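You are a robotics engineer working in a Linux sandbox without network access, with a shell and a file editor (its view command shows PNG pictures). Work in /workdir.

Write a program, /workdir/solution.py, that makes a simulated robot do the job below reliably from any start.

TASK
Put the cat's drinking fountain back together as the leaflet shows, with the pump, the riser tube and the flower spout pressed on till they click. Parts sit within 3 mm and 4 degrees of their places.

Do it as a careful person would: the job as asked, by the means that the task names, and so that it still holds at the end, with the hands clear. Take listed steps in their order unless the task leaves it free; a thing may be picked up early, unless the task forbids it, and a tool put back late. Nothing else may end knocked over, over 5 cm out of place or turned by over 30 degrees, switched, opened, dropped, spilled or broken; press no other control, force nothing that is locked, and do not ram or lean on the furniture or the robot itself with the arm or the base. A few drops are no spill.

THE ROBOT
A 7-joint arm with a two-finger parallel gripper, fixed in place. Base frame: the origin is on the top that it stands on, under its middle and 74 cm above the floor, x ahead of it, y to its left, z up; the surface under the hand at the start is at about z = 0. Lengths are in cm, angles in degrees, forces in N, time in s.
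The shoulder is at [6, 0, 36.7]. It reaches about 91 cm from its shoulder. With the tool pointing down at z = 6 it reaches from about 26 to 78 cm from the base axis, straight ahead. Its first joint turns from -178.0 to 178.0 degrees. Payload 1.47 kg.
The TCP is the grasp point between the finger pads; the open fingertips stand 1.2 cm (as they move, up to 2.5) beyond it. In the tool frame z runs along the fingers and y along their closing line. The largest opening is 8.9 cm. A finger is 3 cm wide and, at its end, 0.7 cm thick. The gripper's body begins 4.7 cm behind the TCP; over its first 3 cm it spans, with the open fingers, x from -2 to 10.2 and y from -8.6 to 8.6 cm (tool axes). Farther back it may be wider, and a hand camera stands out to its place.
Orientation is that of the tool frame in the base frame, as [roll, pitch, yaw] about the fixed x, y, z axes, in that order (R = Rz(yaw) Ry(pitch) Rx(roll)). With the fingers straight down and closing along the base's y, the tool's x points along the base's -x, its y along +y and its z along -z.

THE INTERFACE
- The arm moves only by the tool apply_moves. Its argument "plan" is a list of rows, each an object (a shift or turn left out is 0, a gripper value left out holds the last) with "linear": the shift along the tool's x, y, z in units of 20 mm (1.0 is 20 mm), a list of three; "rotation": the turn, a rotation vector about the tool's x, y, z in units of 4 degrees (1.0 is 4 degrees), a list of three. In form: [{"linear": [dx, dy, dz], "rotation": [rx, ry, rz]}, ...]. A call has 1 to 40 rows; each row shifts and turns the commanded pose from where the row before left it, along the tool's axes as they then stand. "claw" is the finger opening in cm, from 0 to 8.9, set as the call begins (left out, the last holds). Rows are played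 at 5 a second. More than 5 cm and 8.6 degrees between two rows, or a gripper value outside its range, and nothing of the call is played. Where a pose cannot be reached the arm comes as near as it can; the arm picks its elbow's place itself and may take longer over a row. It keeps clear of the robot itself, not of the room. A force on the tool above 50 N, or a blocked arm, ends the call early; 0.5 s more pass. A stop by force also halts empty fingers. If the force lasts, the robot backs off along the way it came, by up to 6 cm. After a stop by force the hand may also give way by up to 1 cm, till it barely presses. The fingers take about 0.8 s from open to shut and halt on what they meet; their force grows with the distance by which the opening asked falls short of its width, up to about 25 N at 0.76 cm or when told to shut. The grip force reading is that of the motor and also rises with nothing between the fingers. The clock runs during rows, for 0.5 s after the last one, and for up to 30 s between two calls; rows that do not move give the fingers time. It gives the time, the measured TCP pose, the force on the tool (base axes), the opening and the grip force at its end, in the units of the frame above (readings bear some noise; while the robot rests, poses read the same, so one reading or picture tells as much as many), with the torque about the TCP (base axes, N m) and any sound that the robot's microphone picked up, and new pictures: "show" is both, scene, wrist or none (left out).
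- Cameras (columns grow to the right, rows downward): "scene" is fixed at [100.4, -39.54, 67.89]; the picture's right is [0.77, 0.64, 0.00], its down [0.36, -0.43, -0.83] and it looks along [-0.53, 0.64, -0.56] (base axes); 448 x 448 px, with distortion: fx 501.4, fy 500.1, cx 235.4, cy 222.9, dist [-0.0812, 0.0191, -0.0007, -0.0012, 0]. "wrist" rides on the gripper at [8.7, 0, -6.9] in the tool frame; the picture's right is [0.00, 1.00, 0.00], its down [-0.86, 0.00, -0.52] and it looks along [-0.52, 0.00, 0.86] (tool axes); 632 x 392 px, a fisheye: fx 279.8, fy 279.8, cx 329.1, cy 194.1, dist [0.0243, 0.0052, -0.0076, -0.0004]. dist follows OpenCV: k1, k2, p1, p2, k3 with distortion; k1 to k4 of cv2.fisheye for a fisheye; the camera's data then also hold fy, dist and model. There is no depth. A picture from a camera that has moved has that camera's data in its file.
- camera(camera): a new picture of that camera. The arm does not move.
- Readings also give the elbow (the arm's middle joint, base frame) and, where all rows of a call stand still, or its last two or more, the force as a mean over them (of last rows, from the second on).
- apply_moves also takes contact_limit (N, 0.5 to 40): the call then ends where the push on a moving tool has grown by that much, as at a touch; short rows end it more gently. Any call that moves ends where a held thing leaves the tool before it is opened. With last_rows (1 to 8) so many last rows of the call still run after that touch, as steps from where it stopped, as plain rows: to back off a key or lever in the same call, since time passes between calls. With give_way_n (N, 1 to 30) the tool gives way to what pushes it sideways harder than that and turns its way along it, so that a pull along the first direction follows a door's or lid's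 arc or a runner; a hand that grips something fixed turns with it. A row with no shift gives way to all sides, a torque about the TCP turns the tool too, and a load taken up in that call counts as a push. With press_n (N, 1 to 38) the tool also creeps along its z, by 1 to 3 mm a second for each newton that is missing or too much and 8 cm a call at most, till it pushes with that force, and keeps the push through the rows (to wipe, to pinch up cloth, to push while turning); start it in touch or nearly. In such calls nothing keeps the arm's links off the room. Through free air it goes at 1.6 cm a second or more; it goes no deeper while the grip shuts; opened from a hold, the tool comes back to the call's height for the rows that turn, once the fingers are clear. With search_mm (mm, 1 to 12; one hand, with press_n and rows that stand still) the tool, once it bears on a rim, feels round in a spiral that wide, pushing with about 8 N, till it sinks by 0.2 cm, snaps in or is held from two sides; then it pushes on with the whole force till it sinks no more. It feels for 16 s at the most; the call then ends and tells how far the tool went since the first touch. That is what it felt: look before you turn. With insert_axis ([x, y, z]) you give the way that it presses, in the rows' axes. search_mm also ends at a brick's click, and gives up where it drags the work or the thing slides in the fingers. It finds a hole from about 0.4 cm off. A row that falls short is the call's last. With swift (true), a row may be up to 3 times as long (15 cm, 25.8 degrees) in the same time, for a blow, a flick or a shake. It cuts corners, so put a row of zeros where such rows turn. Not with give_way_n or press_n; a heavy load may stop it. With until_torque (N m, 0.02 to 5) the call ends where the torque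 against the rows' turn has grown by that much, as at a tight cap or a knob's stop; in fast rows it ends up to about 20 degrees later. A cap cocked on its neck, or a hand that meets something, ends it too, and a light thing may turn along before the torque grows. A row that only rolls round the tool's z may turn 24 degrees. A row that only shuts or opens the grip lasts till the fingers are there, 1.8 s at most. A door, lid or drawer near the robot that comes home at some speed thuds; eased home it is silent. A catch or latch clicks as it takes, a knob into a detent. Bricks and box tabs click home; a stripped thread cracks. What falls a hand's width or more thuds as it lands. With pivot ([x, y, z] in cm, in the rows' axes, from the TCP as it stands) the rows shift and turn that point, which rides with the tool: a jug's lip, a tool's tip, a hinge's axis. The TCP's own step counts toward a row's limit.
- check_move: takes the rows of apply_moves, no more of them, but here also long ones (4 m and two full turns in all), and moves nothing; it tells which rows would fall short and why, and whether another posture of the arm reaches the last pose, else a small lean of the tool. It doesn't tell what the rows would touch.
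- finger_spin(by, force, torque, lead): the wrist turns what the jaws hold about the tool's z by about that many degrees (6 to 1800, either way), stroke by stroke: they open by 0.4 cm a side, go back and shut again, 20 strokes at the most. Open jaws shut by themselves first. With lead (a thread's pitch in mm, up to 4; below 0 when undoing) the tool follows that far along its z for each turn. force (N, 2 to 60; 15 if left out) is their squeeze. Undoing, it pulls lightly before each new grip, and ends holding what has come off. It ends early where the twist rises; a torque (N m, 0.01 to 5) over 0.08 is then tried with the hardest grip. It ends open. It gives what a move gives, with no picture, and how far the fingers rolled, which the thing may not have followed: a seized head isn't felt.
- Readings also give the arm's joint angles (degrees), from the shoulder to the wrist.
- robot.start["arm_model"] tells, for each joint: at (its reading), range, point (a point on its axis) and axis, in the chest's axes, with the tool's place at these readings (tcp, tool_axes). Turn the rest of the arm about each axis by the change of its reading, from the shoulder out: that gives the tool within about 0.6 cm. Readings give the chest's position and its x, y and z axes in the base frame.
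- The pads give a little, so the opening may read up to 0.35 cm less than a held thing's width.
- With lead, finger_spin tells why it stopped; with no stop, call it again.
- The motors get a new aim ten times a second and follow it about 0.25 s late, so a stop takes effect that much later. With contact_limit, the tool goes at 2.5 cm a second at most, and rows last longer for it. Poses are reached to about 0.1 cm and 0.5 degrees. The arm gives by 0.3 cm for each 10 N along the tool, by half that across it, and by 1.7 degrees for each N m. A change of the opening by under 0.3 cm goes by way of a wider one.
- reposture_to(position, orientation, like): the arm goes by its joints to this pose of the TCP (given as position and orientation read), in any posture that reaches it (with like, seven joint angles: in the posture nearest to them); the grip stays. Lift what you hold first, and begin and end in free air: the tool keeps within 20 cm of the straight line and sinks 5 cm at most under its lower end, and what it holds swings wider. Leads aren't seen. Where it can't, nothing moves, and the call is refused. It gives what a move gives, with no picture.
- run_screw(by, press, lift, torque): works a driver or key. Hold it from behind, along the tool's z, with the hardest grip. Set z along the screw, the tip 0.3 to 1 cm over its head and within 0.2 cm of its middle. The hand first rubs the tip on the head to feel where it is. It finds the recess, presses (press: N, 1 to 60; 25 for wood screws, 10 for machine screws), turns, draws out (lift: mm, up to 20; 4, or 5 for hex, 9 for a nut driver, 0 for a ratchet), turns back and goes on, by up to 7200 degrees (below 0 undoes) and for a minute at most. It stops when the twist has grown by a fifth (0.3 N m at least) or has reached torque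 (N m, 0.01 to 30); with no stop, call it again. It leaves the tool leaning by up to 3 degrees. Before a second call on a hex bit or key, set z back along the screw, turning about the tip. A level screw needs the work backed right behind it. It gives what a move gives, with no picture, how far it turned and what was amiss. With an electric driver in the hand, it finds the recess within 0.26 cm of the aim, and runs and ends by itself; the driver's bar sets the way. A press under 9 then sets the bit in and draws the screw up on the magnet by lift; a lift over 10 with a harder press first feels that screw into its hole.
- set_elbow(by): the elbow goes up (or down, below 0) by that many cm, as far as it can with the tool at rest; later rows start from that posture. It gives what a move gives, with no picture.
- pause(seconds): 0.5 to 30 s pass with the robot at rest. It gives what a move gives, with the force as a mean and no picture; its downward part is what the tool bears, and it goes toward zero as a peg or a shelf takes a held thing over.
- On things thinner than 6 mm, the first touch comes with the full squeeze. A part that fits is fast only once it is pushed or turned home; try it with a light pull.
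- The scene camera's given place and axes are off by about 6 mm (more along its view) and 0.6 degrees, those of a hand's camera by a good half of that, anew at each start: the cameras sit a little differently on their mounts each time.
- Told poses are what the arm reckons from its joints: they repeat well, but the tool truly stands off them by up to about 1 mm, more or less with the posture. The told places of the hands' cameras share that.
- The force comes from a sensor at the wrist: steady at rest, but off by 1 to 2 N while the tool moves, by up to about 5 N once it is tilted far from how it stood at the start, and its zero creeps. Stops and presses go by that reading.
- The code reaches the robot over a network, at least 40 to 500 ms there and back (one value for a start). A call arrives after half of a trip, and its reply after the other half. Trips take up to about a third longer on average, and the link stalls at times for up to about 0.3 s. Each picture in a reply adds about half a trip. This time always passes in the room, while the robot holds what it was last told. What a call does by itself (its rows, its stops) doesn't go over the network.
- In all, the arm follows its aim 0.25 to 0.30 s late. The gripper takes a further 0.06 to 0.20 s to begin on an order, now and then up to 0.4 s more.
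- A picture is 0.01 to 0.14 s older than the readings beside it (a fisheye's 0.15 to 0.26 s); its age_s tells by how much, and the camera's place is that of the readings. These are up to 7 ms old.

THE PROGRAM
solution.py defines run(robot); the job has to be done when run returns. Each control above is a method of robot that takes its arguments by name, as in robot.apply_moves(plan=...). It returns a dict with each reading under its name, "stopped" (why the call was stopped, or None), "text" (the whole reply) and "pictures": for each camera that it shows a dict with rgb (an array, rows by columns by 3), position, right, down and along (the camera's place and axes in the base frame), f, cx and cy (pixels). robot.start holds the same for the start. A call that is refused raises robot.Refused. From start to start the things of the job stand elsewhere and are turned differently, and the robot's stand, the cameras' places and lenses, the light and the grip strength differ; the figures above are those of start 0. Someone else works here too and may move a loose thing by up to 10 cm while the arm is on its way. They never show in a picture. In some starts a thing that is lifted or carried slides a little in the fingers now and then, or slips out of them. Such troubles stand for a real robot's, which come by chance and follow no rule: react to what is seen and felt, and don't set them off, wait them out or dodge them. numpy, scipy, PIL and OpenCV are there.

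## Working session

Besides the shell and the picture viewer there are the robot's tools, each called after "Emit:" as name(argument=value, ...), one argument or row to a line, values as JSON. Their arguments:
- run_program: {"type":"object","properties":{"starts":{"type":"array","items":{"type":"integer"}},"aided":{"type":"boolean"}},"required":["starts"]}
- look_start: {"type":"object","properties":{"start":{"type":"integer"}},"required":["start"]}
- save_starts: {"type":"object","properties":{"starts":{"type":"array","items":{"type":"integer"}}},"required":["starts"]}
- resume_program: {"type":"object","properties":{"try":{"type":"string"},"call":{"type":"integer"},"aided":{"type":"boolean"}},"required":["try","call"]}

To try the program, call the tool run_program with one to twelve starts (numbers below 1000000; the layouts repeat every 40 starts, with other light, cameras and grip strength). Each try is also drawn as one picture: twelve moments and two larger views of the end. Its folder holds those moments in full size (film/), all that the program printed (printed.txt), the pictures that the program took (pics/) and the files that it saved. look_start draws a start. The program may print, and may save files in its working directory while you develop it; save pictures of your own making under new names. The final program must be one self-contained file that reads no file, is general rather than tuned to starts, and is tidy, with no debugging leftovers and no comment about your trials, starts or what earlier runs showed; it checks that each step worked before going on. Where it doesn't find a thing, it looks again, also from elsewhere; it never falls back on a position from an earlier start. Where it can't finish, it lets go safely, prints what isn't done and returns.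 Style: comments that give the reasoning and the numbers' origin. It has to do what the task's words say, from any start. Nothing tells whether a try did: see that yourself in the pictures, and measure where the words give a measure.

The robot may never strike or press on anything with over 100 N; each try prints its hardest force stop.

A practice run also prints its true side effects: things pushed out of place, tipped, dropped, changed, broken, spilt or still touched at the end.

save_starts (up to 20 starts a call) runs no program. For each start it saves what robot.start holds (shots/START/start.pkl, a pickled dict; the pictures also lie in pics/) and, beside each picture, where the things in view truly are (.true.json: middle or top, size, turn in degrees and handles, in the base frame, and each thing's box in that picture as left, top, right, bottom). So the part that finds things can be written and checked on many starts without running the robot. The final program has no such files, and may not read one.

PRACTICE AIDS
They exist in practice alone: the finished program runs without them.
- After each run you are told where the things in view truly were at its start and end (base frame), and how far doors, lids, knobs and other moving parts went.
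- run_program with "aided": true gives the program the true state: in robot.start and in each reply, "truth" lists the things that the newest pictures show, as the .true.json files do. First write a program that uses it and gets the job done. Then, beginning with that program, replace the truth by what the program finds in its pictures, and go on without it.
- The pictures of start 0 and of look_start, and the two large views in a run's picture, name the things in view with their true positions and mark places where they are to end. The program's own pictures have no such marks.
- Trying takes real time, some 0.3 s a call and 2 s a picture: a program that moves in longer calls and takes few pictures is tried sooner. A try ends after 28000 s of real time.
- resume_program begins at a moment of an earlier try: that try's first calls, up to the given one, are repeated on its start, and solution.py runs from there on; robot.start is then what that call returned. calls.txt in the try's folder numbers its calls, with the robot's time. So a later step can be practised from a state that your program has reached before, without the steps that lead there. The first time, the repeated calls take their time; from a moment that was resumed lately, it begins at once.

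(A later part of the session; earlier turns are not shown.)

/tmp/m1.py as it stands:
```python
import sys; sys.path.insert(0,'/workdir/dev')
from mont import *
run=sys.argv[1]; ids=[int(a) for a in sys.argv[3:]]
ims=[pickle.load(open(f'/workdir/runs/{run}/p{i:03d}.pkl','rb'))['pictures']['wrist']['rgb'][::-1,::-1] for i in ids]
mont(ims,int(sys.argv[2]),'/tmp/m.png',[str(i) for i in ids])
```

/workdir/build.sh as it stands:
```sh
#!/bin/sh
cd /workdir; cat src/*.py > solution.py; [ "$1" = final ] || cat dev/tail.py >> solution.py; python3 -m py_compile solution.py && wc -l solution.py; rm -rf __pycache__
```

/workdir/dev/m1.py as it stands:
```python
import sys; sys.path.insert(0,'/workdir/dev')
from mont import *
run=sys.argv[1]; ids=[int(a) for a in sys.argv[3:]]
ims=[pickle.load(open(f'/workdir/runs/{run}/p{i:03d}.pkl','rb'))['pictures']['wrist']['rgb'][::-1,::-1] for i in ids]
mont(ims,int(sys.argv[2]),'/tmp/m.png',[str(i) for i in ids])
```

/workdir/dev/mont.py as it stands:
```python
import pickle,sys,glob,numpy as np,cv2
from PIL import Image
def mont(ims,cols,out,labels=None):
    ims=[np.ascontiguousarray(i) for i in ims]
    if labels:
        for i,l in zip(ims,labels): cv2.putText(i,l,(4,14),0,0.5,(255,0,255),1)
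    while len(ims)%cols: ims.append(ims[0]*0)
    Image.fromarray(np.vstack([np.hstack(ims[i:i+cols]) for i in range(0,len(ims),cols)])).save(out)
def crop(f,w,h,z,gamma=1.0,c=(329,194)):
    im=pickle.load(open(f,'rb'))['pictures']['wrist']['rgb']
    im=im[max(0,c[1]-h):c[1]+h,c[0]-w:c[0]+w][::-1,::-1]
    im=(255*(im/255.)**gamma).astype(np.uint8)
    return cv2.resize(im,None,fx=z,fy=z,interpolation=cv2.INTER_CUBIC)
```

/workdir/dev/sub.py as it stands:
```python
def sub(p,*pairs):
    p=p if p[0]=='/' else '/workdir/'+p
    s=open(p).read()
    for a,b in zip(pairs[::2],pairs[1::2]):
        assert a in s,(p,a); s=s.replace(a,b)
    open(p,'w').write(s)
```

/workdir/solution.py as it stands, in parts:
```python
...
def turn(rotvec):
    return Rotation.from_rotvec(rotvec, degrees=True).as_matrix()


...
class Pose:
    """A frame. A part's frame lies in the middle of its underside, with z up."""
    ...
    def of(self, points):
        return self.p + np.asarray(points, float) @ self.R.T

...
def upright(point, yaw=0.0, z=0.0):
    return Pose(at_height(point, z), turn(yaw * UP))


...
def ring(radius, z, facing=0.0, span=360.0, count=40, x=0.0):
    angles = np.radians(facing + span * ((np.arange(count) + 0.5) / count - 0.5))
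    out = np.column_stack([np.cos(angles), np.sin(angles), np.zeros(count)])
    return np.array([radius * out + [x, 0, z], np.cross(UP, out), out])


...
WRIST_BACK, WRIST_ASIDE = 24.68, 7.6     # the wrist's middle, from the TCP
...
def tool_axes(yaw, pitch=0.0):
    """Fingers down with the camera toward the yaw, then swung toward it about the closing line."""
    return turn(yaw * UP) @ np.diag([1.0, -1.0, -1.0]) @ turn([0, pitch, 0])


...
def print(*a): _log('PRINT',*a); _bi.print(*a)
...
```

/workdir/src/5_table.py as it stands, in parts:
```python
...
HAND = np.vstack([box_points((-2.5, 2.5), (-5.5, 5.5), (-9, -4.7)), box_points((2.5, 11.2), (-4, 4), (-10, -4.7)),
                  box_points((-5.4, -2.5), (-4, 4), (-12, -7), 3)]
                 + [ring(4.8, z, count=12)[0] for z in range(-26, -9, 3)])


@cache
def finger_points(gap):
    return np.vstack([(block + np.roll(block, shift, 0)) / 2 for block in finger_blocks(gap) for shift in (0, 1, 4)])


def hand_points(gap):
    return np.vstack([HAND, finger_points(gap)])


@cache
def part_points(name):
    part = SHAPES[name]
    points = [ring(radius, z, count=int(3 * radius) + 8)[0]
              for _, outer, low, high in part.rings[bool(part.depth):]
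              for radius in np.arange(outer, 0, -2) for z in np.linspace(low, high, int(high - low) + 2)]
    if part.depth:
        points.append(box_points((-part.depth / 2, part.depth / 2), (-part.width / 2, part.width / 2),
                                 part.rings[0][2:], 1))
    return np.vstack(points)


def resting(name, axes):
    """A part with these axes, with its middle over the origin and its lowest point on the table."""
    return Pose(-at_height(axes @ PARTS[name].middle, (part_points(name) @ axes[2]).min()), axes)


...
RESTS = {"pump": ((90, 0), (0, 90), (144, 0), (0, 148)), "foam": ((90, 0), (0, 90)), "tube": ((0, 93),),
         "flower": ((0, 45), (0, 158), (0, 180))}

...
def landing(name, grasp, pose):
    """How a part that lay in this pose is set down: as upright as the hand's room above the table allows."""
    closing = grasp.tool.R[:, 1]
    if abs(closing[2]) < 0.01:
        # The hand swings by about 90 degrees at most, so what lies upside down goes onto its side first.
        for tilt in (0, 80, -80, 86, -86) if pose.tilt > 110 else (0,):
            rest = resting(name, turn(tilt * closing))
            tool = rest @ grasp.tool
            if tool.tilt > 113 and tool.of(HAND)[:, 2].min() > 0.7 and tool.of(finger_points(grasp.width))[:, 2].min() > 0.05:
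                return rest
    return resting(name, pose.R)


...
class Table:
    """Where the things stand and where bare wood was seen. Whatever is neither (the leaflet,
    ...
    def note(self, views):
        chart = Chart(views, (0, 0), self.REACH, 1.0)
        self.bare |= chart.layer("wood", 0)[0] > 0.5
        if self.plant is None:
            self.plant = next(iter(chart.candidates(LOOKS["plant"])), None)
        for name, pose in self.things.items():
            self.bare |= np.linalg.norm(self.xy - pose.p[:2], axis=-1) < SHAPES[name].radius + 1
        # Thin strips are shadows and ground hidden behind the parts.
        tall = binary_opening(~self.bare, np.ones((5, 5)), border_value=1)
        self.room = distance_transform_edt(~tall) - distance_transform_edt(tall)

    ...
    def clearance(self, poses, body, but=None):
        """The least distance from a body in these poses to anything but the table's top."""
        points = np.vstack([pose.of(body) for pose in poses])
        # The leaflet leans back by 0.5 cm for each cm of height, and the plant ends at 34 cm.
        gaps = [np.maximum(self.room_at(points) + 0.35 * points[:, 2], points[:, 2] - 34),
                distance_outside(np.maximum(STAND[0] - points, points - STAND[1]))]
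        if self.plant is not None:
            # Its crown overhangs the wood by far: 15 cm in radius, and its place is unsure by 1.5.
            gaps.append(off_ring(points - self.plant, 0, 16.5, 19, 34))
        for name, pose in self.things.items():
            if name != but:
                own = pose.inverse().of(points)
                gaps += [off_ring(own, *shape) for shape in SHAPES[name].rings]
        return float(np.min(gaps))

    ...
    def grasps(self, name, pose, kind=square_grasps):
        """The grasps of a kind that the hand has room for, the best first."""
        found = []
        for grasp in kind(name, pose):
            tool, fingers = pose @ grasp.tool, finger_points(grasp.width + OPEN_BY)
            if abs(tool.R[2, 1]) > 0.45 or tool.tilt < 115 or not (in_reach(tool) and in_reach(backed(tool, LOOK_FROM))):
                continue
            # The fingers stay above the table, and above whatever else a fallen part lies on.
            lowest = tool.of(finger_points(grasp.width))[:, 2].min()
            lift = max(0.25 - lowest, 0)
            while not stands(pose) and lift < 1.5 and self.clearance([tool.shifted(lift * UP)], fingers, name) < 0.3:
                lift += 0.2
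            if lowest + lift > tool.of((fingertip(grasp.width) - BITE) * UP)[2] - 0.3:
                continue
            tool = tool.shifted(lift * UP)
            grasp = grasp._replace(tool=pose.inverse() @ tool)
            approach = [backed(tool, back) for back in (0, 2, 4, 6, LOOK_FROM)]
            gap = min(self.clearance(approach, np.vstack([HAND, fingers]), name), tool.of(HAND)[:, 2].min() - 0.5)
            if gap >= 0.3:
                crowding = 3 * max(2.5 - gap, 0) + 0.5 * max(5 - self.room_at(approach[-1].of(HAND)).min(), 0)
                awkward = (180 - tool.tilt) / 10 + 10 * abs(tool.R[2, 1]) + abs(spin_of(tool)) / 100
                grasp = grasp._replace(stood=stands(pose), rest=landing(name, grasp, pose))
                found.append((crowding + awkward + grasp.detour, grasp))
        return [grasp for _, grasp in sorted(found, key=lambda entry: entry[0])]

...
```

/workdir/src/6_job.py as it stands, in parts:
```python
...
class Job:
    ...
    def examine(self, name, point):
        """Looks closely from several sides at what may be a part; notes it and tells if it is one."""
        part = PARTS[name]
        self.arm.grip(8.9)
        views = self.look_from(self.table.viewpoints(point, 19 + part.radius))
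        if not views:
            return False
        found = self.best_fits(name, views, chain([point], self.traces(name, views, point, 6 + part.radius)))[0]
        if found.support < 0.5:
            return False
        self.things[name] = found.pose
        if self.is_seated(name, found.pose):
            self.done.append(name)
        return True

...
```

```bash
cd /workdir; cat dev/t9.py | head -40; cat dev/t8.py | head -60; python3 dev/m1.py 039_start39 2 109 110 111 112
```

```text
exec(open('/workdir/dev/caselib.py').read())
ims=[];L=[]
for c in C:
    c=open_case(c); n=c['name']; V=c['low'] or c['high']; t=c['t']
    f=locate_fallen(c['high']+c['low'],n,np.array(t['centre']),job(c).backdrop(n,t['centre'])); print(c['tag'],show([f],c),t['tilt'])
    for v in V: ims.append(draw(v,n,f.pose,260)); L.append(c['tag'])
mont(ims,4,'/tmp/m.png',L)
exec(open('/workdir/dev/caselib.py').read())
from multiprocessing import Pool
def one(k):
    c=open_case(C[k]); t=c['t']; name=c['name']
    if not t or (not ALL and t['tilt']<2 and t['foot_top_z'][0]<.15): return None
    j=job(c); t0=time.time()
    hi=j.best_fits(name,c['high'],j.traces(name,c['high'],c['at'],30)); o=f"{name} {c['tag']} t{t['tilt']}{'' if t['foot_top_z'][0]<.15 else '^'} {j.backdrop(name,t['centre'])[0]}| {show(hi,c)} {time.time()-t0:.0f}s"
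    if c['low']: o+=' | '+show(j.best_fits(name,c['low'],chain([c['near']],j.traces(name,c['low'],c['near'],6+PARTS[name].radius))),c)
    return o
if __name__=='__main__':
    with Pool(2) as P: print('\n'.join(sorted(filter(None,P.map(one,range(len(C)),1)),key=lambda l:l.split()[0])))
```

View /tmp/m.png

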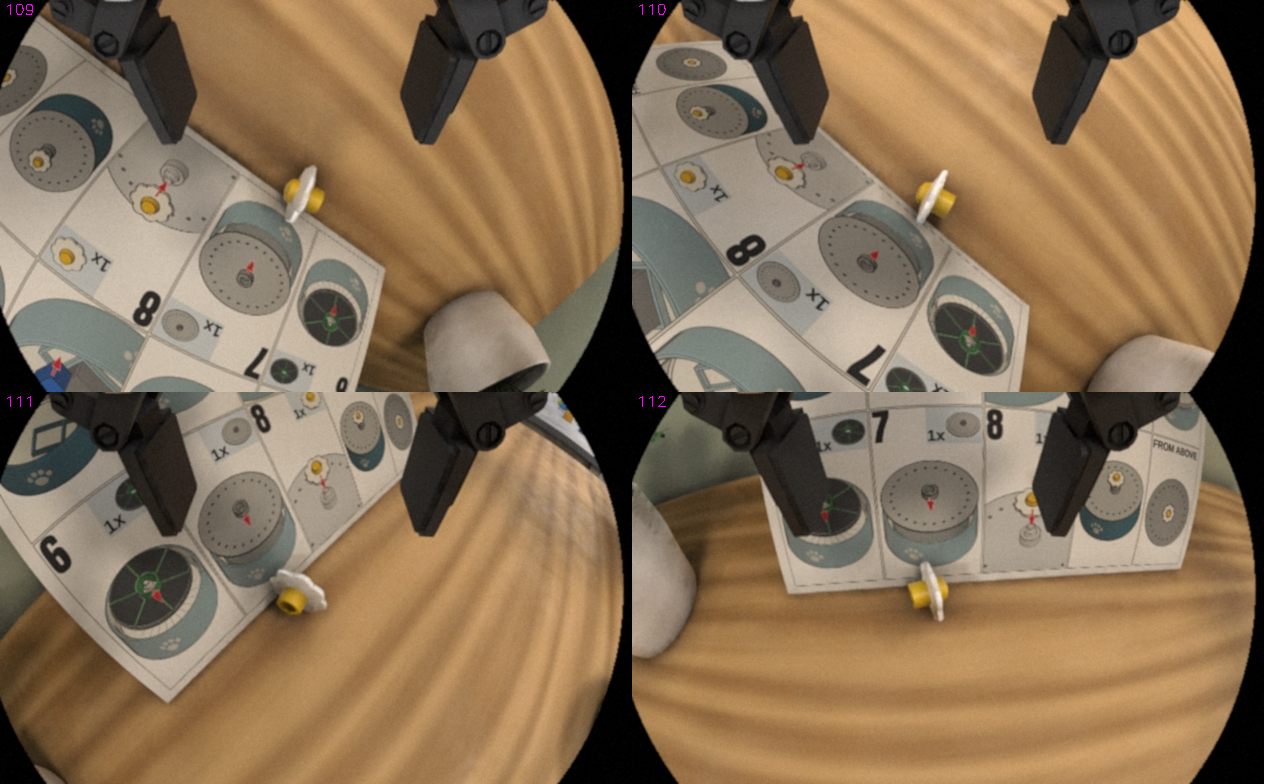

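```bash
cd /workdir; cat dev/sub.py; python3 - <<'E'
import sys; sys.path.insert(0,'dev')
from sub import sub
sub('src/5_table.py',
'''                 + [ring(4.8, z, count=12)[0] for z in range(-26, -9, 3)])
''','''                 + [ring(4.8, z, count=12)[0] for z in range(-26, -9, 3)])
# The wrist's housing stands out to one side, wherever the elbow's swing takes it. Only a leaning
# hand brings it down to the parts.
WRIST = np.vstack([ring(radius, z - WRIST_BACK, count=24)[0] for radius in (9, 13) for z in (-4, 0, 4)])
''',
'''@cache
def part_points(name):''','''def above_table(tool):
    return tool.of(np.vstack([HAND, WRIST]))[:, 2].min()


@cache
def part_points(name):''',
'''"flower": ((0, 45), (0, 158), (0, 180))}''','''"flower": ((0, 45), (0, 90), (0, 158), (0, 180))}''',
'''            if tool.tilt > 113 and tool.of(HAND)[:, 2].min() > 0.7 and tool.of(finger_points(grasp.width))[:, 2].min() > 0.05:
''','''            if above_table(tool) > 0.7 and tool.of(finger_points(grasp.width))[:, 2].min() > 0.05:
''',
'''        for name, pose in self.things.items():
            if name != but:
''','''        points = np.vstack([points] + [pose.of(WRIST) for pose in poses if pose.tilt < 160])
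        for name, pose in self.things.items():
            if name != but:
''',
'''name), tool.of(HAND)[:, 2].min() - 0.5)''','''name), above_table(tool) - 0.5)''',
'''if abs(tool.R[2, 1]) > 0.45 or tool.tilt < 115 or not''','''if abs(tool.R[2, 1]) > 0.45 or not''')
sub('src/6_job.py','if found.support < 0.5:','if found.support < 0.4:')
E
grep -n "clearance(" src/*.py | cut -c1-170; ./build.sh final; python3 - <<'E'
exec(open('/workdir/solution.py').read())
for name,tilts in RESTS.items():
    for t in tilts:
        pose=upright((45,0),30)@resting(name,turn([*t,0]))
        res=[]
        for yaw in range(0,360,60):
            pose=upright((45,0),yaw)@resting(name,turn([*t,0]))
            T=Table(); T.room[:]=50; T.things[name]=pose
            g=T.grasps(name,pose)
            res.append('%d>%d(%d)'%(180-(pose@g[0].tool).tilt,180-(g[0].rest@g[0].tool).tilt,g[0].rest.tilt) if g else '-')
        print(name,t,res)
E
```

```text
def sub(p,*pairs):
    p=p if p[0]=='/' else '/workdir/'+p
    s=open(p).read()
    for a,b in zip(pairs[::2],pairs[1::2]):
        assert a in s,(p,a); s=s.replace(a,b)
    open(p,'w').write(s)
src/5_table.py:238:    def clearance(self, poses, body, but=None):
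src/5_table.py:257:        wanted = min(2.0, self.clearance([start, end], body)) - 0.2
src/5_table.py:265:            gap = self.clearance([start] + poses, body)
src/5_table.py:279:            if in_reach(tool) and self.clearance([tool], hand_points(8.9)) > 2:
src/5_table.py:299:            while not stands(pose) and lift < 1.5 and self.clearance([tool.shifted(lift * UP)], fingers, name) < 0.3:
src/5_table.py:306:            gap = min(self.clearance(approach, np.vstack([HAND, fingers]), name), above_table(tool) - 0.5)
src/6_job.py:53:        for near, stretch in groupby(poses, lambda pose: self.table.clearance([pose], body) < 1.5):
src/6_job.py:65:        if self.basin_known and column and self.table.clearance(column, self.body) < 0:
src/6_job.py:371:                if not in_reach(tool) or self.table.clearance([backed(tool, back) for back in (0, 3, 6)], hand) < 1:
1555 solution.py
pump (90, 0) ['30>59(0)', '30>59(0)', '30>59(0)', '30>59(0)', '0>0(89)', '0>0(89)']
pump (0, 90) ['30>59(0)', '30>59(0)', '30>59(0)', '0>0(89)', '30>59(0)', '30>59(0)']
pump (144, 0) ['3>59(80)', '3>59(80)', '3>59(80)', '3>59(80)', '34>29(80)', '33>29(80)']
pump (0, 148) ['7>59(80)', '7>59(80)', '7>59(80)', '28>33(86)', '8>60(80)', '7>59(80)']
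foam (90, 0) ['30>59(0)', '30>59(0)', '30>59(0)', '30>59(0)', '0>0(89)', '0>0(89)']
foam (0, 90) ['30>59(0)', '30>59(0)', '30>59(0)', '0>0(89)', '30>59(0)', '30>59(0)']
tube (0, 93) ['32>59(0)', '52>39(0)', '52>39(0)', '2>2(92)', '52>40(0)', '52>39(0)']
flower (0, 45) ['17>30(0)', '25>19(0)', '25>20(0)', '25>20(0)', '25>20(0)', '25>20(0)']
flower (0, 90) ['0>0(89)', '0>0(89)', '0>0(89)', '0>0(89)', '0>0(89)', '0>0(89)']
flower (0, 158) ['18>60(79)', '18>60(79)', '18>60(79)', '28>60(79)', '18>60(79)', '18>60(79)']
flower (0, 180) ['60>34(86)', '60>33(86)', '60>33(86)', '60>33(86)', '60>34(85)', '60>34(85)']
```

```bash
cd /workdir; python3 - <<'E'
import sys; sys.path.insert(0,'dev')
from sub import sub
sub('src/5_table.py',
'''if abs(tool.R[2, 1]) > 0.45 or not''','''if abs(tool.R[2, 1]) > 0.45 or tool.tilt < 115 or not''',
'''        # The hand swings by about 90 degrees at most, so what lies upside down goes onto its side first.
        for tilt in (0, 80, -80, 86, -86) if pose.tilt > 110 else (0,):
''','''        # The hand swings by about 90 degrees at most, so a part may have to go onto its side first.
        halfway = (45, 80, 86) if name == "flower" else (80, 86)
        for tilt in [0] + [side * tilt for tilt in halfway if tilt < pose.tilt - 30 for side in (1, -1)]:
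''')
E
./build.sh final; cat > dev/t10.py <<'E'
exec(open('/workdir/solution.py').read())
for name,tilts in RESTS.items():
    for t in tilts:
        res=[]
        for yaw in range(0,360,60):
            pose=upright((45,0),yaw)@resting(name,turn([*t,0]))
            T=Table(); T.room[:]=50; T.things[name]=pose
            g=T.grasps(name,pose)
            res.append('%d>%d(%d)'%(180-(pose@g[0].tool).tilt,180-(g[0].rest@g[0].tool).tilt,g[0].rest.tilt) if g else '-')
        print(name,t,res)
E
python3 dev/t10.py | grep flower; ./build.sh
```

```text
1556 solution.py
flower (0, 45) ['17>30(0)', '25>19(0)', '25>20(0)', '25>20(0)', '25>20(0)', '25>20(0)']
flower (0, 90) ['19>25(45)', '19>25(45)', '19>25(45)', '19>25(45)', '20>25(45)', '19>25(45)']
flower (0, 158) ['18>60(79)', '18>60(79)', '18>60(79)', '28>60(79)', '18>60(79)', '18>60(79)']
flower (0, 180) ['60>34(86)', '60>33(86)', '60>33(86)', '60>33(86)', '60>34(85)', '60>34(85)']
1636 solution.py
```

Emit:
run_program(
  starts=[40,41,42,43,44,45,46,47,48,49,50,51],
)

```text
start 40: the program ran to its end; ended at 51 s after 29 calls; force stops 0; side effects: none; picture: runs/040_start40/film.png
truly, at the start (base frame, cm): fountain basin middle [38.8, 33.3, 3.6], turned -101.0 degrees; foam block middle [36.6, 19.1, 1.4], turned 85.0 degrees; filter carrier middle [10.0, 39.6, 1.0], turned 0.0 degrees; carbon filter middle [78.1, 28.2, 1.2], turned 9.0 degrees; steel drinking lid middle [60.3, 40.7, 1.4], turned 0.0 degrees; cordless pump middle [38.6, 50.0, 2.0], turned -158.0 degrees; riser tube middle [46.7, 13.9, 3.5], turned 8.0 degrees; flower spout middle [28.6, 16.5, 1.4], turned 37.0 degrees
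truly, at the end (base frame, cm): fountain basin middle [38.8, 33.3, 3.6], turned -101.0 degrees; foam block middle [36.6, 19.1, 1.4], turned 85.0 degrees; filter carrier middle [10.0, 39.6, 1.0], turned 0.0 degrees; carbon filter middle [78.1, 28.2, 1.2], turned 9.0 degrees; steel drinking lid middle [60.3, 40.7, 1.4], turned 0.0 degrees; cordless pump middle [38.6, 50.0, 2.0], turned -158.0 degrees; riser tube middle [46.7, 13.9, 3.5], turned 8.0 degrees; flower spout middle [28.6, 16.5, 1.4], turned 37.0 degrees; leaflet middle [36.0, 64.5, 13.3], turned -1.0 degrees
    return ufunc.reduce(obj, axis, dtype, out, **passkwargs)
           ~~~~~~~~~~~~^^^^^^^^^^^^^^^^^^^^^^^^^^^^^^^^^^^^^
ValueError: setting an array element with a sequence. The requested array has an inhomogeneous shape after 1 dimensions. The detected shape was (18,) + inhomogeneous part.

start 41: the program ran to its end; ended at 35 s after 29 calls; force stops 0; side effects: none; picture: runs/040_start41/film.png
truly, at the start (base frame, cm): fountain basin middle [33.9, -41.7, 3.6], turned -27.0 degrees; foam block middle [29.5, -24.0, 1.4], turned -33.0 degrees; filter carrier middle [64.1, -33.8, 1.0], turned -149.0 degrees; carbon filter middle [-8.5, -29.5, 1.2], turned -177.0 degrees; steel drinking lid middle [10.7, -39.4, 1.4], turned -172.0 degrees; cordless pump middle [28.5, -17.9, 2.0], turned 112.0 degrees; riser tube middle [35.8, -18.6, 3.5], turned -156.0 degrees; flower spout middle [45.5, -20.1, 1.4], turned 48.0 degrees; leaflet middle [35.4, -65.2, 13.3], turned -178.0 degrees
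truly, at the end (base frame, cm): fountain basin middle [33.9, -41.7, 3.6], turned -27.0 degrees; foam block middle [29.5, -24.0, 1.4], turned -33.0 degrees; filter carrier middle [64.1, -33.8, 1.0], turned -149.0 degrees; carbon filter middle [-8.5, -29.5, 1.2], turned -177.0 degrees; steel drinking lid middle [10.7, -39.4, 1.4], turned -172.0 degrees; cordless pump middle [28.5, -17.9, 2.0], turned 112.0 degrees; riser tube middle [35.8, -18.6, 3.5], turned -156.0 degrees; flower spout middle [45.5, -20.1, 1.4], turned 48.0 degrees; leaflet middle [35.4, -65.2, 13.3], turned -178.0 degrees; fern middle [74.0, -56.0, 17.0], turned -50.0 degrees
    return ufunc.reduce(obj, axis, dtype, out, **passkwargs)
           ~~~~~~~~~~~~^^^^^^^^^^^^^^^^^^^^^^^^^^^^^^^^^^^^^
ValueError: setting an array element with a sequence. The requested array has an inhomogeneous shape after 1 dimensions. The detected shape was (18,) + inhomogeneous part.

start 42: the program ran to its end; ended at 39 s after 31 calls; force stops 0; side effects: none; picture: runs/040_start42/film.png
truly, at the start (base frame, cm): fountain basin middle [45.7, 5.9, 3.6], turned 33.0 degrees; foam block middle [61.0, 0.6, 1.4], turned 71.0 degrees; filter carrier middle [67.4, 18.8, 1.0], turned -140.0 degrees; carbon filter middle [14.9, -26.6, 1.2], turned -105.0 degrees; steel drinking lid middle [32.7, -15.4, 1.4], turned -135.0 degrees; cordless pump middle [67.3, -2.5, 2.0], turned 144.0 degrees; riser tube middle [51.0, -16.7, 3.5], turned -151.0 degrees; flower spout middle [52.7, 24.5, 1.4], turned 162.0 degrees
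truly, at the end (base frame, cm): fountain basin middle [45.7, 5.9, 3.6], turned 33.0 degrees; foam block middle [61.0, 0.6, 1.4], turned 71.0 degrees; filter carrier middle [67.4, 18.8, 1.0], turned -140.0 degrees; carbon filter middle [14.9, -26.6, 1.2], turned -105.0 degrees; steel drinking lid middle [32.7, -15.4, 1.4], turned -135.0 degrees; cordless pump middle [67.3, -2.5, 2.0], turned 144.0 degrees; riser tube middle [51.0, -16.7, 3.5], turned -151.0 degrees; flower spout middle [52.7, 24.5, 1.4], turned 162.0 degrees; leaflet middle [70.1, -20.6, 13.3], turned -136.0 degrees
    return ufunc.reduce(obj, axis, dtype, out, **passkwargs)
           ~~~~~~~~~~~~^^^^^^^^^^^^^^^^^^^^^^^^^^^^^^^^^^^^^
ValueError: setting an array element with a sequence. The requested array has an inhomogeneous shape after 1 dimensions. The detected shape was (18,) + inhomogeneous part.

start 43: the program ran to its end; ended at 36 s after 32 calls; force stops 0; side effects: none; picture: runs/040_start43/film.png
truly, at the start (base frame, cm): fountain basin middle [41.7, 12.2, 3.6], turned 53.0 degrees; foam block middle [19.4, -8.5, 1.4], turned 47.0 degrees; filter carrier middle [73.3, 17.8, 1.0], turned -158.0 degrees; carbon filter middle [21.7, -33.2, 1.2], turned -156.0 degrees; steel drinking lid middle [38.1, -18.2, 1.4], turned -135.0 degrees; cordless pump middle [50.5, -4.4, 2.0], turned -144.0 degrees; riser tube middle [52.4, 23.0, 3.5], turned 49.0 degrees; flower spout middle [61.0, 3.6, 1.4], turned -46.0 degrees; leaflet middle [65.9, -22.8, 13.3], turned -129.0 degrees
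truly, at the end (base frame, cm): fountain basin middle [41.7, 12.2, 3.6], turned 53.0 degrees; foam block middle [19.4, -8.5, 1.4], turned 47.0 degrees; filter carrier middle [73.3, 17.8, 1.0], turned -158.0 degrees; carbon filter middle [21.7, -33.2, 1.2], turned -156.0 degrees; steel drinking lid middle [38.1, -18.2, 1.4], turned -135.0 degrees; cordless pump middle [50.5, -4.4, 2.0], turned -144.0 degrees; riser tube middle [52.4, 23.0, 3.5], turned 49.0 degrees; flower spout middle [61.0, 3.6, 1.4], turned -46.0 degrees; leaflet middle [65.9, -22.8, 13.3], turned -129.0 degrees
    return ufunc.reduce(obj, axis, dtype, out, **passkwargs)
           ~~~~~~~~~~~~^^^^^^^^^^^^^^^^^^^^^^^^^^^^^^^^^^^^^
ValueError: setting an array element with a sequence. The requested array has an inhomogeneous shape after 1 dimensions. The detected shape was (18,) + inhomogeneous part.

start 44: the program ran to its end; ended at 37 s after 29 calls; force stops 0; side effects: none; picture: runs/040_start44/film.png
truly, at the start (base frame, cm): fountain basin middle [33.3, -1.7, 3.6], turned 82.0 degrees; foam block middle [38.9, -26.4, 1.4], turned -149.0 degrees; filter carrier middle [60.1, -23.7, 1.0], turned 165.0 degrees; carbon filter middle [-4.2, -28.7, 1.2], turned 148.0 degrees; steel drinking lid middle [23.7, -26.7, 1.4], turned 2.0 degrees; cordless pump middle [44.2, -23.7, 2.0], turned 84.0 degrees; riser tube middle [44.3, -29.7, 3.5], turned 136.0 degrees; flower spout middle [53.3, -3.4, 1.4], turned 66.0 degrees
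truly, at the end (base frame, cm): fountain basin middle [33.3, -1.7, 3.6], turned 82.0 degrees; foam block middle [38.9, -26.4, 1.4], turned -149.0 degrees; filter carrier middle [60.1, -23.7, 1.0], turned 165.0 degrees; carbon filter middle [-4.2, -28.7, 1.2], turned 148.0 degrees; steel drinking lid middle [23.7, -26.7, 1.4], turned 2.0 degrees; cordless pump middle [44.2, -23.7, 2.0], turned 84.0 degrees; riser tube middle [44.3, -29.7, 3.5], turned 136.0 degrees; flower spout middle [53.3, -3.4, 1.4], turned 66.0 degrees
    return ufunc.reduce(obj, axis, dtype, out, **passkwargs)
           ~~~~~~~~~~~~^^^^^^^^^^^^^^^^^^^^^^^^^^^^^^^^^^^^^
ValueError: setting an array element with a sequence. The requested array has an inhomogeneous shape after 1 dimensions. The detected shape was (18,) + inhomogeneous part.

start 45: the program ran to its end; ended at 46 s after 29 calls; force stops 0; side effects: none; picture: runs/040_start45/film.png
truly, at the start (base frame, cm): fountain basin middle [40.3, -4.4, 3.6], turned 160.0 degrees; foam block middle [45.8, -28.1, 1.4], turned 169.0 degrees; filter carrier middle [78.2, -17.0, 1.0], turned 159.0 degrees; carbon filter middle [7.3, -30.5, 1.2], turned 171.0 degrees; steel drinking lid middle [27.1, -29.6, 1.4], turned -180.0 degrees; cordless pump middle [45.7, -37.6, 2.0], turned -13.0 degrees; riser tube middle [62.5, -25.6, 3.5], turned -2.0 degrees; flower spout middle [56.8, -3.3, 1.4], turned -14.0 degrees; leaflet middle [47.0, -53.8, 13.3], turned -173.0 degrees
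truly, at the end (base frame, cm): fountain basin middle [40.3, -4.4, 3.6], turned 160.0 degrees; foam block middle [45.8, -28.1, 1.4], turned 169.0 degrees; filter carrier middle [78.2, -17.0, 1.0], turned 159.0 degrees; carbon filter middle [7.3, -30.5, 1.2], turned 171.0 degrees; steel drinking lid middle [27.1, -29.6, 1.4], turned -180.0 degrees; cordless pump middle [45.7, -37.6, 2.0], turned -13.0 degrees; riser tube middle [62.5, -25.6, 3.5], turned -2.0 degrees; flower spout middle [56.8, -3.3, 1.4], turned -14.0 degrees
    return ufunc.reduce(obj, axis, dtype, out, **passkwargs)
           ~~~~~~~~~~~~^^^^^^^^^^^^^^^^^^^^^^^^^^^^^^^^^^^^^
ValueError: setting an array element with a sequence. The requested array has an inhomogeneous shape after 1 dimensions. The detected shape was (15,) + inhomogeneous part.

start 46: the program ran to its end; ended at 41 s after 29 calls; force stops 0; side effects: none; picture: runs/040_start46/film.png
truly, at the start (base frame, cm): fountain basin middle [44.5, -25.8, 3.6], turned -174.0 degrees; foam block middle [35.6, -10.3, 1.4], turned 154.0 degrees; filter carrier middle [75.5, -30.9, 1.0], turned -154.0 degrees; carbon filter middle [7.0, -23.7, 1.2], turned -175.0 degrees; steel drinking lid middle [24.5, -35.5, 1.4], turned 180.0 degrees; cordless pump middle [45.2, -12.7, 2.0], turned 11.0 degrees; riser tube middle [45.7, -40.8, 3.5], turned 162.0 degrees; flower spout middle [58.1, -15.4, 1.4], turned -96.0 degrees; leaflet middle [45.7, -57.7, 13.3], turned 175.0 degrees
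truly, at the end (base frame, cm): fountain basin middle [44.5, -25.8, 3.6], turned -174.0 degrees; foam block middle [35.6, -10.3, 1.4], turned 154.0 degrees; filter carrier middle [75.5, -30.9, 1.0], turned -154.0 degrees; carbon filter middle [7.0, -23.7, 1.2], turned -175.0 degrees; steel drinking lid middle [24.5, -35.5, 1.4], turned 180.0 degrees; cordless pump middle [45.2, -12.7, 2.0], turned 11.0 degrees; riser tube middle [45.7, -40.8, 3.5], turned 162.0 degrees; flower spout middle [58.1, -15.4, 1.4], turned -96.0 degrees; leaflet middle [45.7, -57.7, 13.3], turned 175.0 degrees
    return ufunc.reduce(obj, axis, dtype, out, **passkwargs)
           ~~~~~~~~~~~~^^^^^^^^^^^^^^^^^^^^^^^^^^^^^^^^^^^^^
ValueError: setting an array element with a sequence. The requested array has an inhomogeneous shape after 1 dimensions. The detected shape was (18,) + inhomogeneous part.

start 47: the program ran to its end; ended at 37 s after 29 calls; force stops 0; side effects: none; picture: runs/040_start47/film.png
truly, at the start (base frame, cm): fountain basin middle [34.7, -18.4, 3.6], turned -104.0 degrees; foam block middle [33.8, -33.6, 1.4], turned 40.0 degrees; filter carrier middle [67.9, -40.4, 1.0], turned -169.0 degrees; carbon filter middle [11.3, -24.2, 1.2], turned -180.0 degrees; steel drinking lid middle [20.6, -42.4, 1.4], turned 180.0 degrees; cordless pump middle [43.0, -44.4, 2.0], turned -6.0 degrees; riser tube middle [65.9, -14.2, 3.5], turned -91.0 degrees; flower spout middle [43.4, -34.1, 1.4], turned 16.0 degrees; leaflet middle [45.4, -64.2, 13.3], turned 180.0 degrees
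truly, at the end (base frame, cm): fountain basin middle [34.7, -18.4, 3.6], turned -104.0 degrees; foam block middle [33.8, -33.6, 1.4], turned 40.0 degrees; filter carrier middle [67.9, -40.4, 1.0], turned -169.0 degrees; carbon filter middle [11.3, -24.2, 1.2], turned -180.0 degrees; steel drinking lid middle [20.6, -42.4, 1.4], turned 180.0 degrees; cordless pump middle [43.0, -44.4, 2.0], turned -6.0 degrees; riser tube middle [65.9, -14.2, 3.5], turned -91.0 degrees; flower spout middle [43.4, -34.1, 1.4], turned 16.0 degrees
    return ufunc.reduce(obj, axis, dtype, out, **passkwargs)
           ~~~~~~~~~~~~^^^^^^^^^^^^^^^^^^^^^^^^^^^^^^^^^^^^^
ValueError: setting an array element with a sequence. The requested array has an inhomogeneous shape after 1 dimensions. The detected shape was (15,) + inhomogeneous part.

start 48: the program ran to its end; ended at 41 s after 29 calls; force stops 0; side effects: none; picture: runs/040_start48/film.png
truly, at the start (base frame, cm): fountain basin middle [50.4, -10.8, 3.6], turned -11.0 degrees; foam block middle [46.7, -26.2, 1.4], turned -151.0 degrees; filter carrier middle [71.6, -12.6, 1.0], turned -180.0 degrees; carbon filter middle [23.3, 0.0, 1.2], turned -155.0 degrees; steel drinking lid middle [29.5, -20.5, 1.4], turned 180.0 degrees; cordless pump middle [76.0, 9.4, 2.0], turned -117.0 degrees; riser tube middle [52.5, -24.7, 3.5], turned -166.0 degrees; flower spout middle [64.2, 10.4, 1.4], turned 102.0 degrees; leaflet middle [54.5, -42.0, 13.3], turned 179.0 degrees
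truly, at the end (base frame, cm): fountain basin middle [50.4, -10.8, 3.6], turned -11.0 degrees; foam block middle [46.7, -26.2, 1.4], turned -151.0 degrees; filter carrier middle [71.6, -12.6, 1.0], turned -180.0 degrees; carbon filter middle [23.3, 0.0, 1.2], turned -155.0 degrees; steel drinking lid middle [29.5, -20.5, 1.4], turned 180.0 degrees; cordless pump middle [76.0, 9.4, 2.0], turned -117.0 degrees; riser tube middle [52.5, -24.7, 3.5], turned -166.0 degrees; flower spout middle [64.2, 10.4, 1.4], turned 102.0 degrees; leaflet middle [54.5, -42.0, 13.3], turned 179.0 degrees
    return ufunc.reduce(obj, axis, dtype, out, **passkwargs)
           ~~~~~~~~~~~~^^^^^^^^^^^^^^^^^^^^^^^^^^^^^^^^^^^^^
ValueError: setting an array element with a sequence. The requested array has an inhomogeneous shape after 1 dimensions. The detected shape was (18,) + inhomogeneous part.

start 49: the program ran to its end; ended at 39 s after 28 calls; force stops 0; side effects: none; picture: runs/040_start49/film.png
truly, at the start (base frame, cm): fountain basin middle [49.6, -24.2, 3.6], turned 178.0 degrees; foam block middle [65.5, -11.8, 1.4], turned -40.0 degrees; filter carrier middle [80.2, -27.5, 1.0], turned 153.0 degrees; carbon filter middle [21.0, -12.3, 1.2], turned -176.0 degrees; steel drinking lid middle [29.8, -31.2, 1.4], turned -178.0 degrees; cordless pump middle [62.7, -39.0, 2.0], turned 117.0 degrees; riser tube middle [44.4, -10.8, 3.5], turned 79.0 degrees; flower spout middle [64.6, -28.6, 1.4], turned 166.0 degrees; leaflet middle [55.4, -56.3, 13.3], turned 179.0 degrees
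truly, at the end (base frame, cm): fountain basin middle [49.6, -24.2, 3.6], turned 178.0 degrees; foam block middle [65.5, -11.8, 1.4], turned -40.0 degrees; filter carrier middle [80.2, -27.5, 1.0], turned 153.0 degrees; carbon filter middle [21.0, -12.3, 1.2], turned -176.0 degrees; steel drinking lid middle [29.8, -31.2, 1.4], turned -178.0 degrees; cordless pump middle [62.7, -39.0, 2.0], turned 117.0 degrees; riser tube middle [44.4, -10.8, 3.5], turned 79.0 degrees; flower spout middle [64.6, -28.6, 1.4], turned 166.0 degrees; leaflet middle [55.4, -56.3, 13.3], turned 179.0 degrees
    return ufunc.reduce(obj, axis, dtype, out, **passkwargs)
           ~~~~~~~~~~~~^^^^^^^^^^^^^^^^^^^^^^^^^^^^^^^^^^^^^
ValueError: setting an array element with a sequence. The requested array has an inhomogeneous shape after 1 dimensions. The detected shape was (18,) + inhomogeneous part.

start 50: the program ran to its end; ended at 43 s after 29 calls; force stops 0; side effects: none; picture: runs/040_start50/film.png
truly, at the start (base frame, cm): fountain basin middle [47.1, 8.5, 3.6], turned -40.0 degrees; foam block middle [61.9, 13.4, 1.4], turned 131.0 degrees; filter carrier middle [66.6, 27.3, 1.0], turned -127.0 degrees; carbon filter middle [19.9, -21.8, 1.2], turned -161.0 degrees; steel drinking lid middle [42.4, -14.8, 1.4], turned -135.0 degrees; cordless pump middle [47.2, 35.9, 2.0], turned -88.0 degrees; riser tube middle [38.1, 20.8, 3.5], turned -21.0 degrees; flower spout middle [57.9, -2.4, 1.4], turned -147.0 degrees
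truly, at the end (base frame, cm): fountain basin middle [47.1, 8.5, 3.6], turned -40.0 degrees; foam block middle [61.9, 13.4, 1.4], turned 131.0 degrees; filter carrier middle [66.6, 27.3, 1.0], turned -127.0 degrees; carbon filter middle [19.9, -21.8, 1.2], turned -161.0 degrees; steel drinking lid middle [42.4, -14.8, 1.4], turned -135.0 degrees; cordless pump middle [47.2, 35.9, 2.0], turned -88.0 degrees; riser tube middle [38.1, 20.8, 3.5], turned -21.0 degrees; flower spout middle [57.9, -2.4, 1.4], turned -147.0 degrees; leaflet middle [78.4, -13.3, 13.3], turned -135.0 degrees
    return ufunc.reduce(obj, axis, dtype, out, **passkwargs)
           ~~~~~~~~~~~~^^^^^^^^^^^^^^^^^^^^^^^^^^^^^^^^^^^^^
ValueError: setting an array element with a sequence. The requested array has an inhomogeneous shape after 1 dimensions. The detected shape was (18,) + inhomogeneous part.

start 51: the program ran to its end; ended at 50 s after 29 calls; force stops 0; side effects: none; picture: runs/040_start51/film.png
truly, at the start (base frame, cm): fountain basin middle [37.8, -29.7, 3.6], turned -174.0 degrees; foam block middle [12.3, -51.1, 1.4], turned 84.0 degrees; filter carrier middle [68.0, -25.8, 1.0], turned 180.0 degrees; carbon filter middle [-5.1, -28.3, 1.2], turned 149.0 degrees; steel drinking lid middle [16.3, -36.2, 1.4], turned -170.0 degrees; cordless pump middle [36.8, -9.3, 2.0], turned -142.0 degrees; riser tube middle [33.3, -42.3, 3.5], turned 158.0 degrees; flower spout middle [45.6, -44.9, 1.4], turned 179.0 degrees
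truly, at the end (base frame, cm): fountain basin middle [37.8, -29.7, 3.6], turned -174.0 degrees; filter carrier middle [68.0, -25.8, 1.0], turned 180.0 degrees; carbon filter middle [-5.1, -28.3, 1.2], turned 149.0 degrees; steel drinking lid middle [16.3, -36.2, 1.4], turned -170.0 degrees; cordless pump middle [36.8, -9.3, 2.0], turned -142.0 degrees; riser tube middle [33.3, -42.3, 3.5], turned 158.0 degrees; flower spout middle [45.6, -44.9, 1.4], turned 179.0 degrees; leaflet middle [38.8, -65.6, 13.3], turned 178.0 degrees
    return ufunc.reduce(obj, axis, dtype, out, **passkwargs)
           ~~~~~~~~~~~~^^^^^^^^^^^^^^^^^^^^^^^^^^^^^^^^^^^^^
ValueError: setting an array element with a sequence. The requested array has an inhomogeneous shape after 1 dimensions. The detected shape was (18,) + inhomogeneous part.
```

```bash
cd /workdir; python3 - <<'E'
import sys; sys.path.insert(0,'dev')
from sub import sub
sub('src/5_table.py','return float(np.min(gaps))','return float(min(gap.min() for gap in gaps))')
E
./build.sh final; python3 - <<'E'
exec(open('/workdir/solution.py').read())
T=Table(); T.room[:]=50; T.things['basin']=upright((41.7,12.2)); T.things['tube']=upright((41.7,12.2),0,3.6); T.plant=np.array([0,60.,0])
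t=Pose(np.array([69.3,8.26,5.87]),tool_axes(-21.6,56))
print(T.clearance([t],hand_points(6.5)), T.clearance([t,Pose(t.p,tool_axes(0))],hand_points(6.5)), T.clearance([Pose(t.p,tool_axes(0))],hand_points(6.5)))
E
./build.sh
```

```text
1556 solution.py
0.14625060794465128 0.14625060794465128 14.82704021793084
1636 solution.py
```

Emit:
run_program(
  starts=[55],
)

```text
start 55: the program ran to its end; ended at 360 s after 240 calls; force stops 0; side effects: none; picture: runs/041_start55/film.png
truly, at the start (base frame, cm): fountain basin middle [54.2, -10.0, 3.6], turned 92.0 degrees; foam block middle [40.4, -12.6, 1.4], turned 10.0 degrees; filter carrier middle [83.2, -23.9, 1.0], turned 172.0 degrees; carbon filter middle [22.5, -7.1, 1.2], turned 145.0 degrees; steel drinking lid middle [31.1, -27.3, 1.4], turned -180.0 degrees; cordless pump middle [62.7, -25.7, 2.0], turned 37.0 degrees; riser tube middle [54.4, -22.2, 3.5], turned -32.0 degrees; flower spout middle [46.3, -25.5, 1.4], turned 72.0 degrees; leaflet middle [52.1, -50.0, 13.3], turned 177.0 degrees
truly, at the end (base frame, cm): fountain basin middle [54.2, -10.0, 3.6], turned 92.0 degrees; steel drinking lid middle [54.3, -10.0, 8.1], turned -163.0 degrees; flower spout middle [54.2, -10.0, 11.2], turned 136.0 degrees; leaflet middle [52.1, -50.0, 13.3], turned 177.0 degrees
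```

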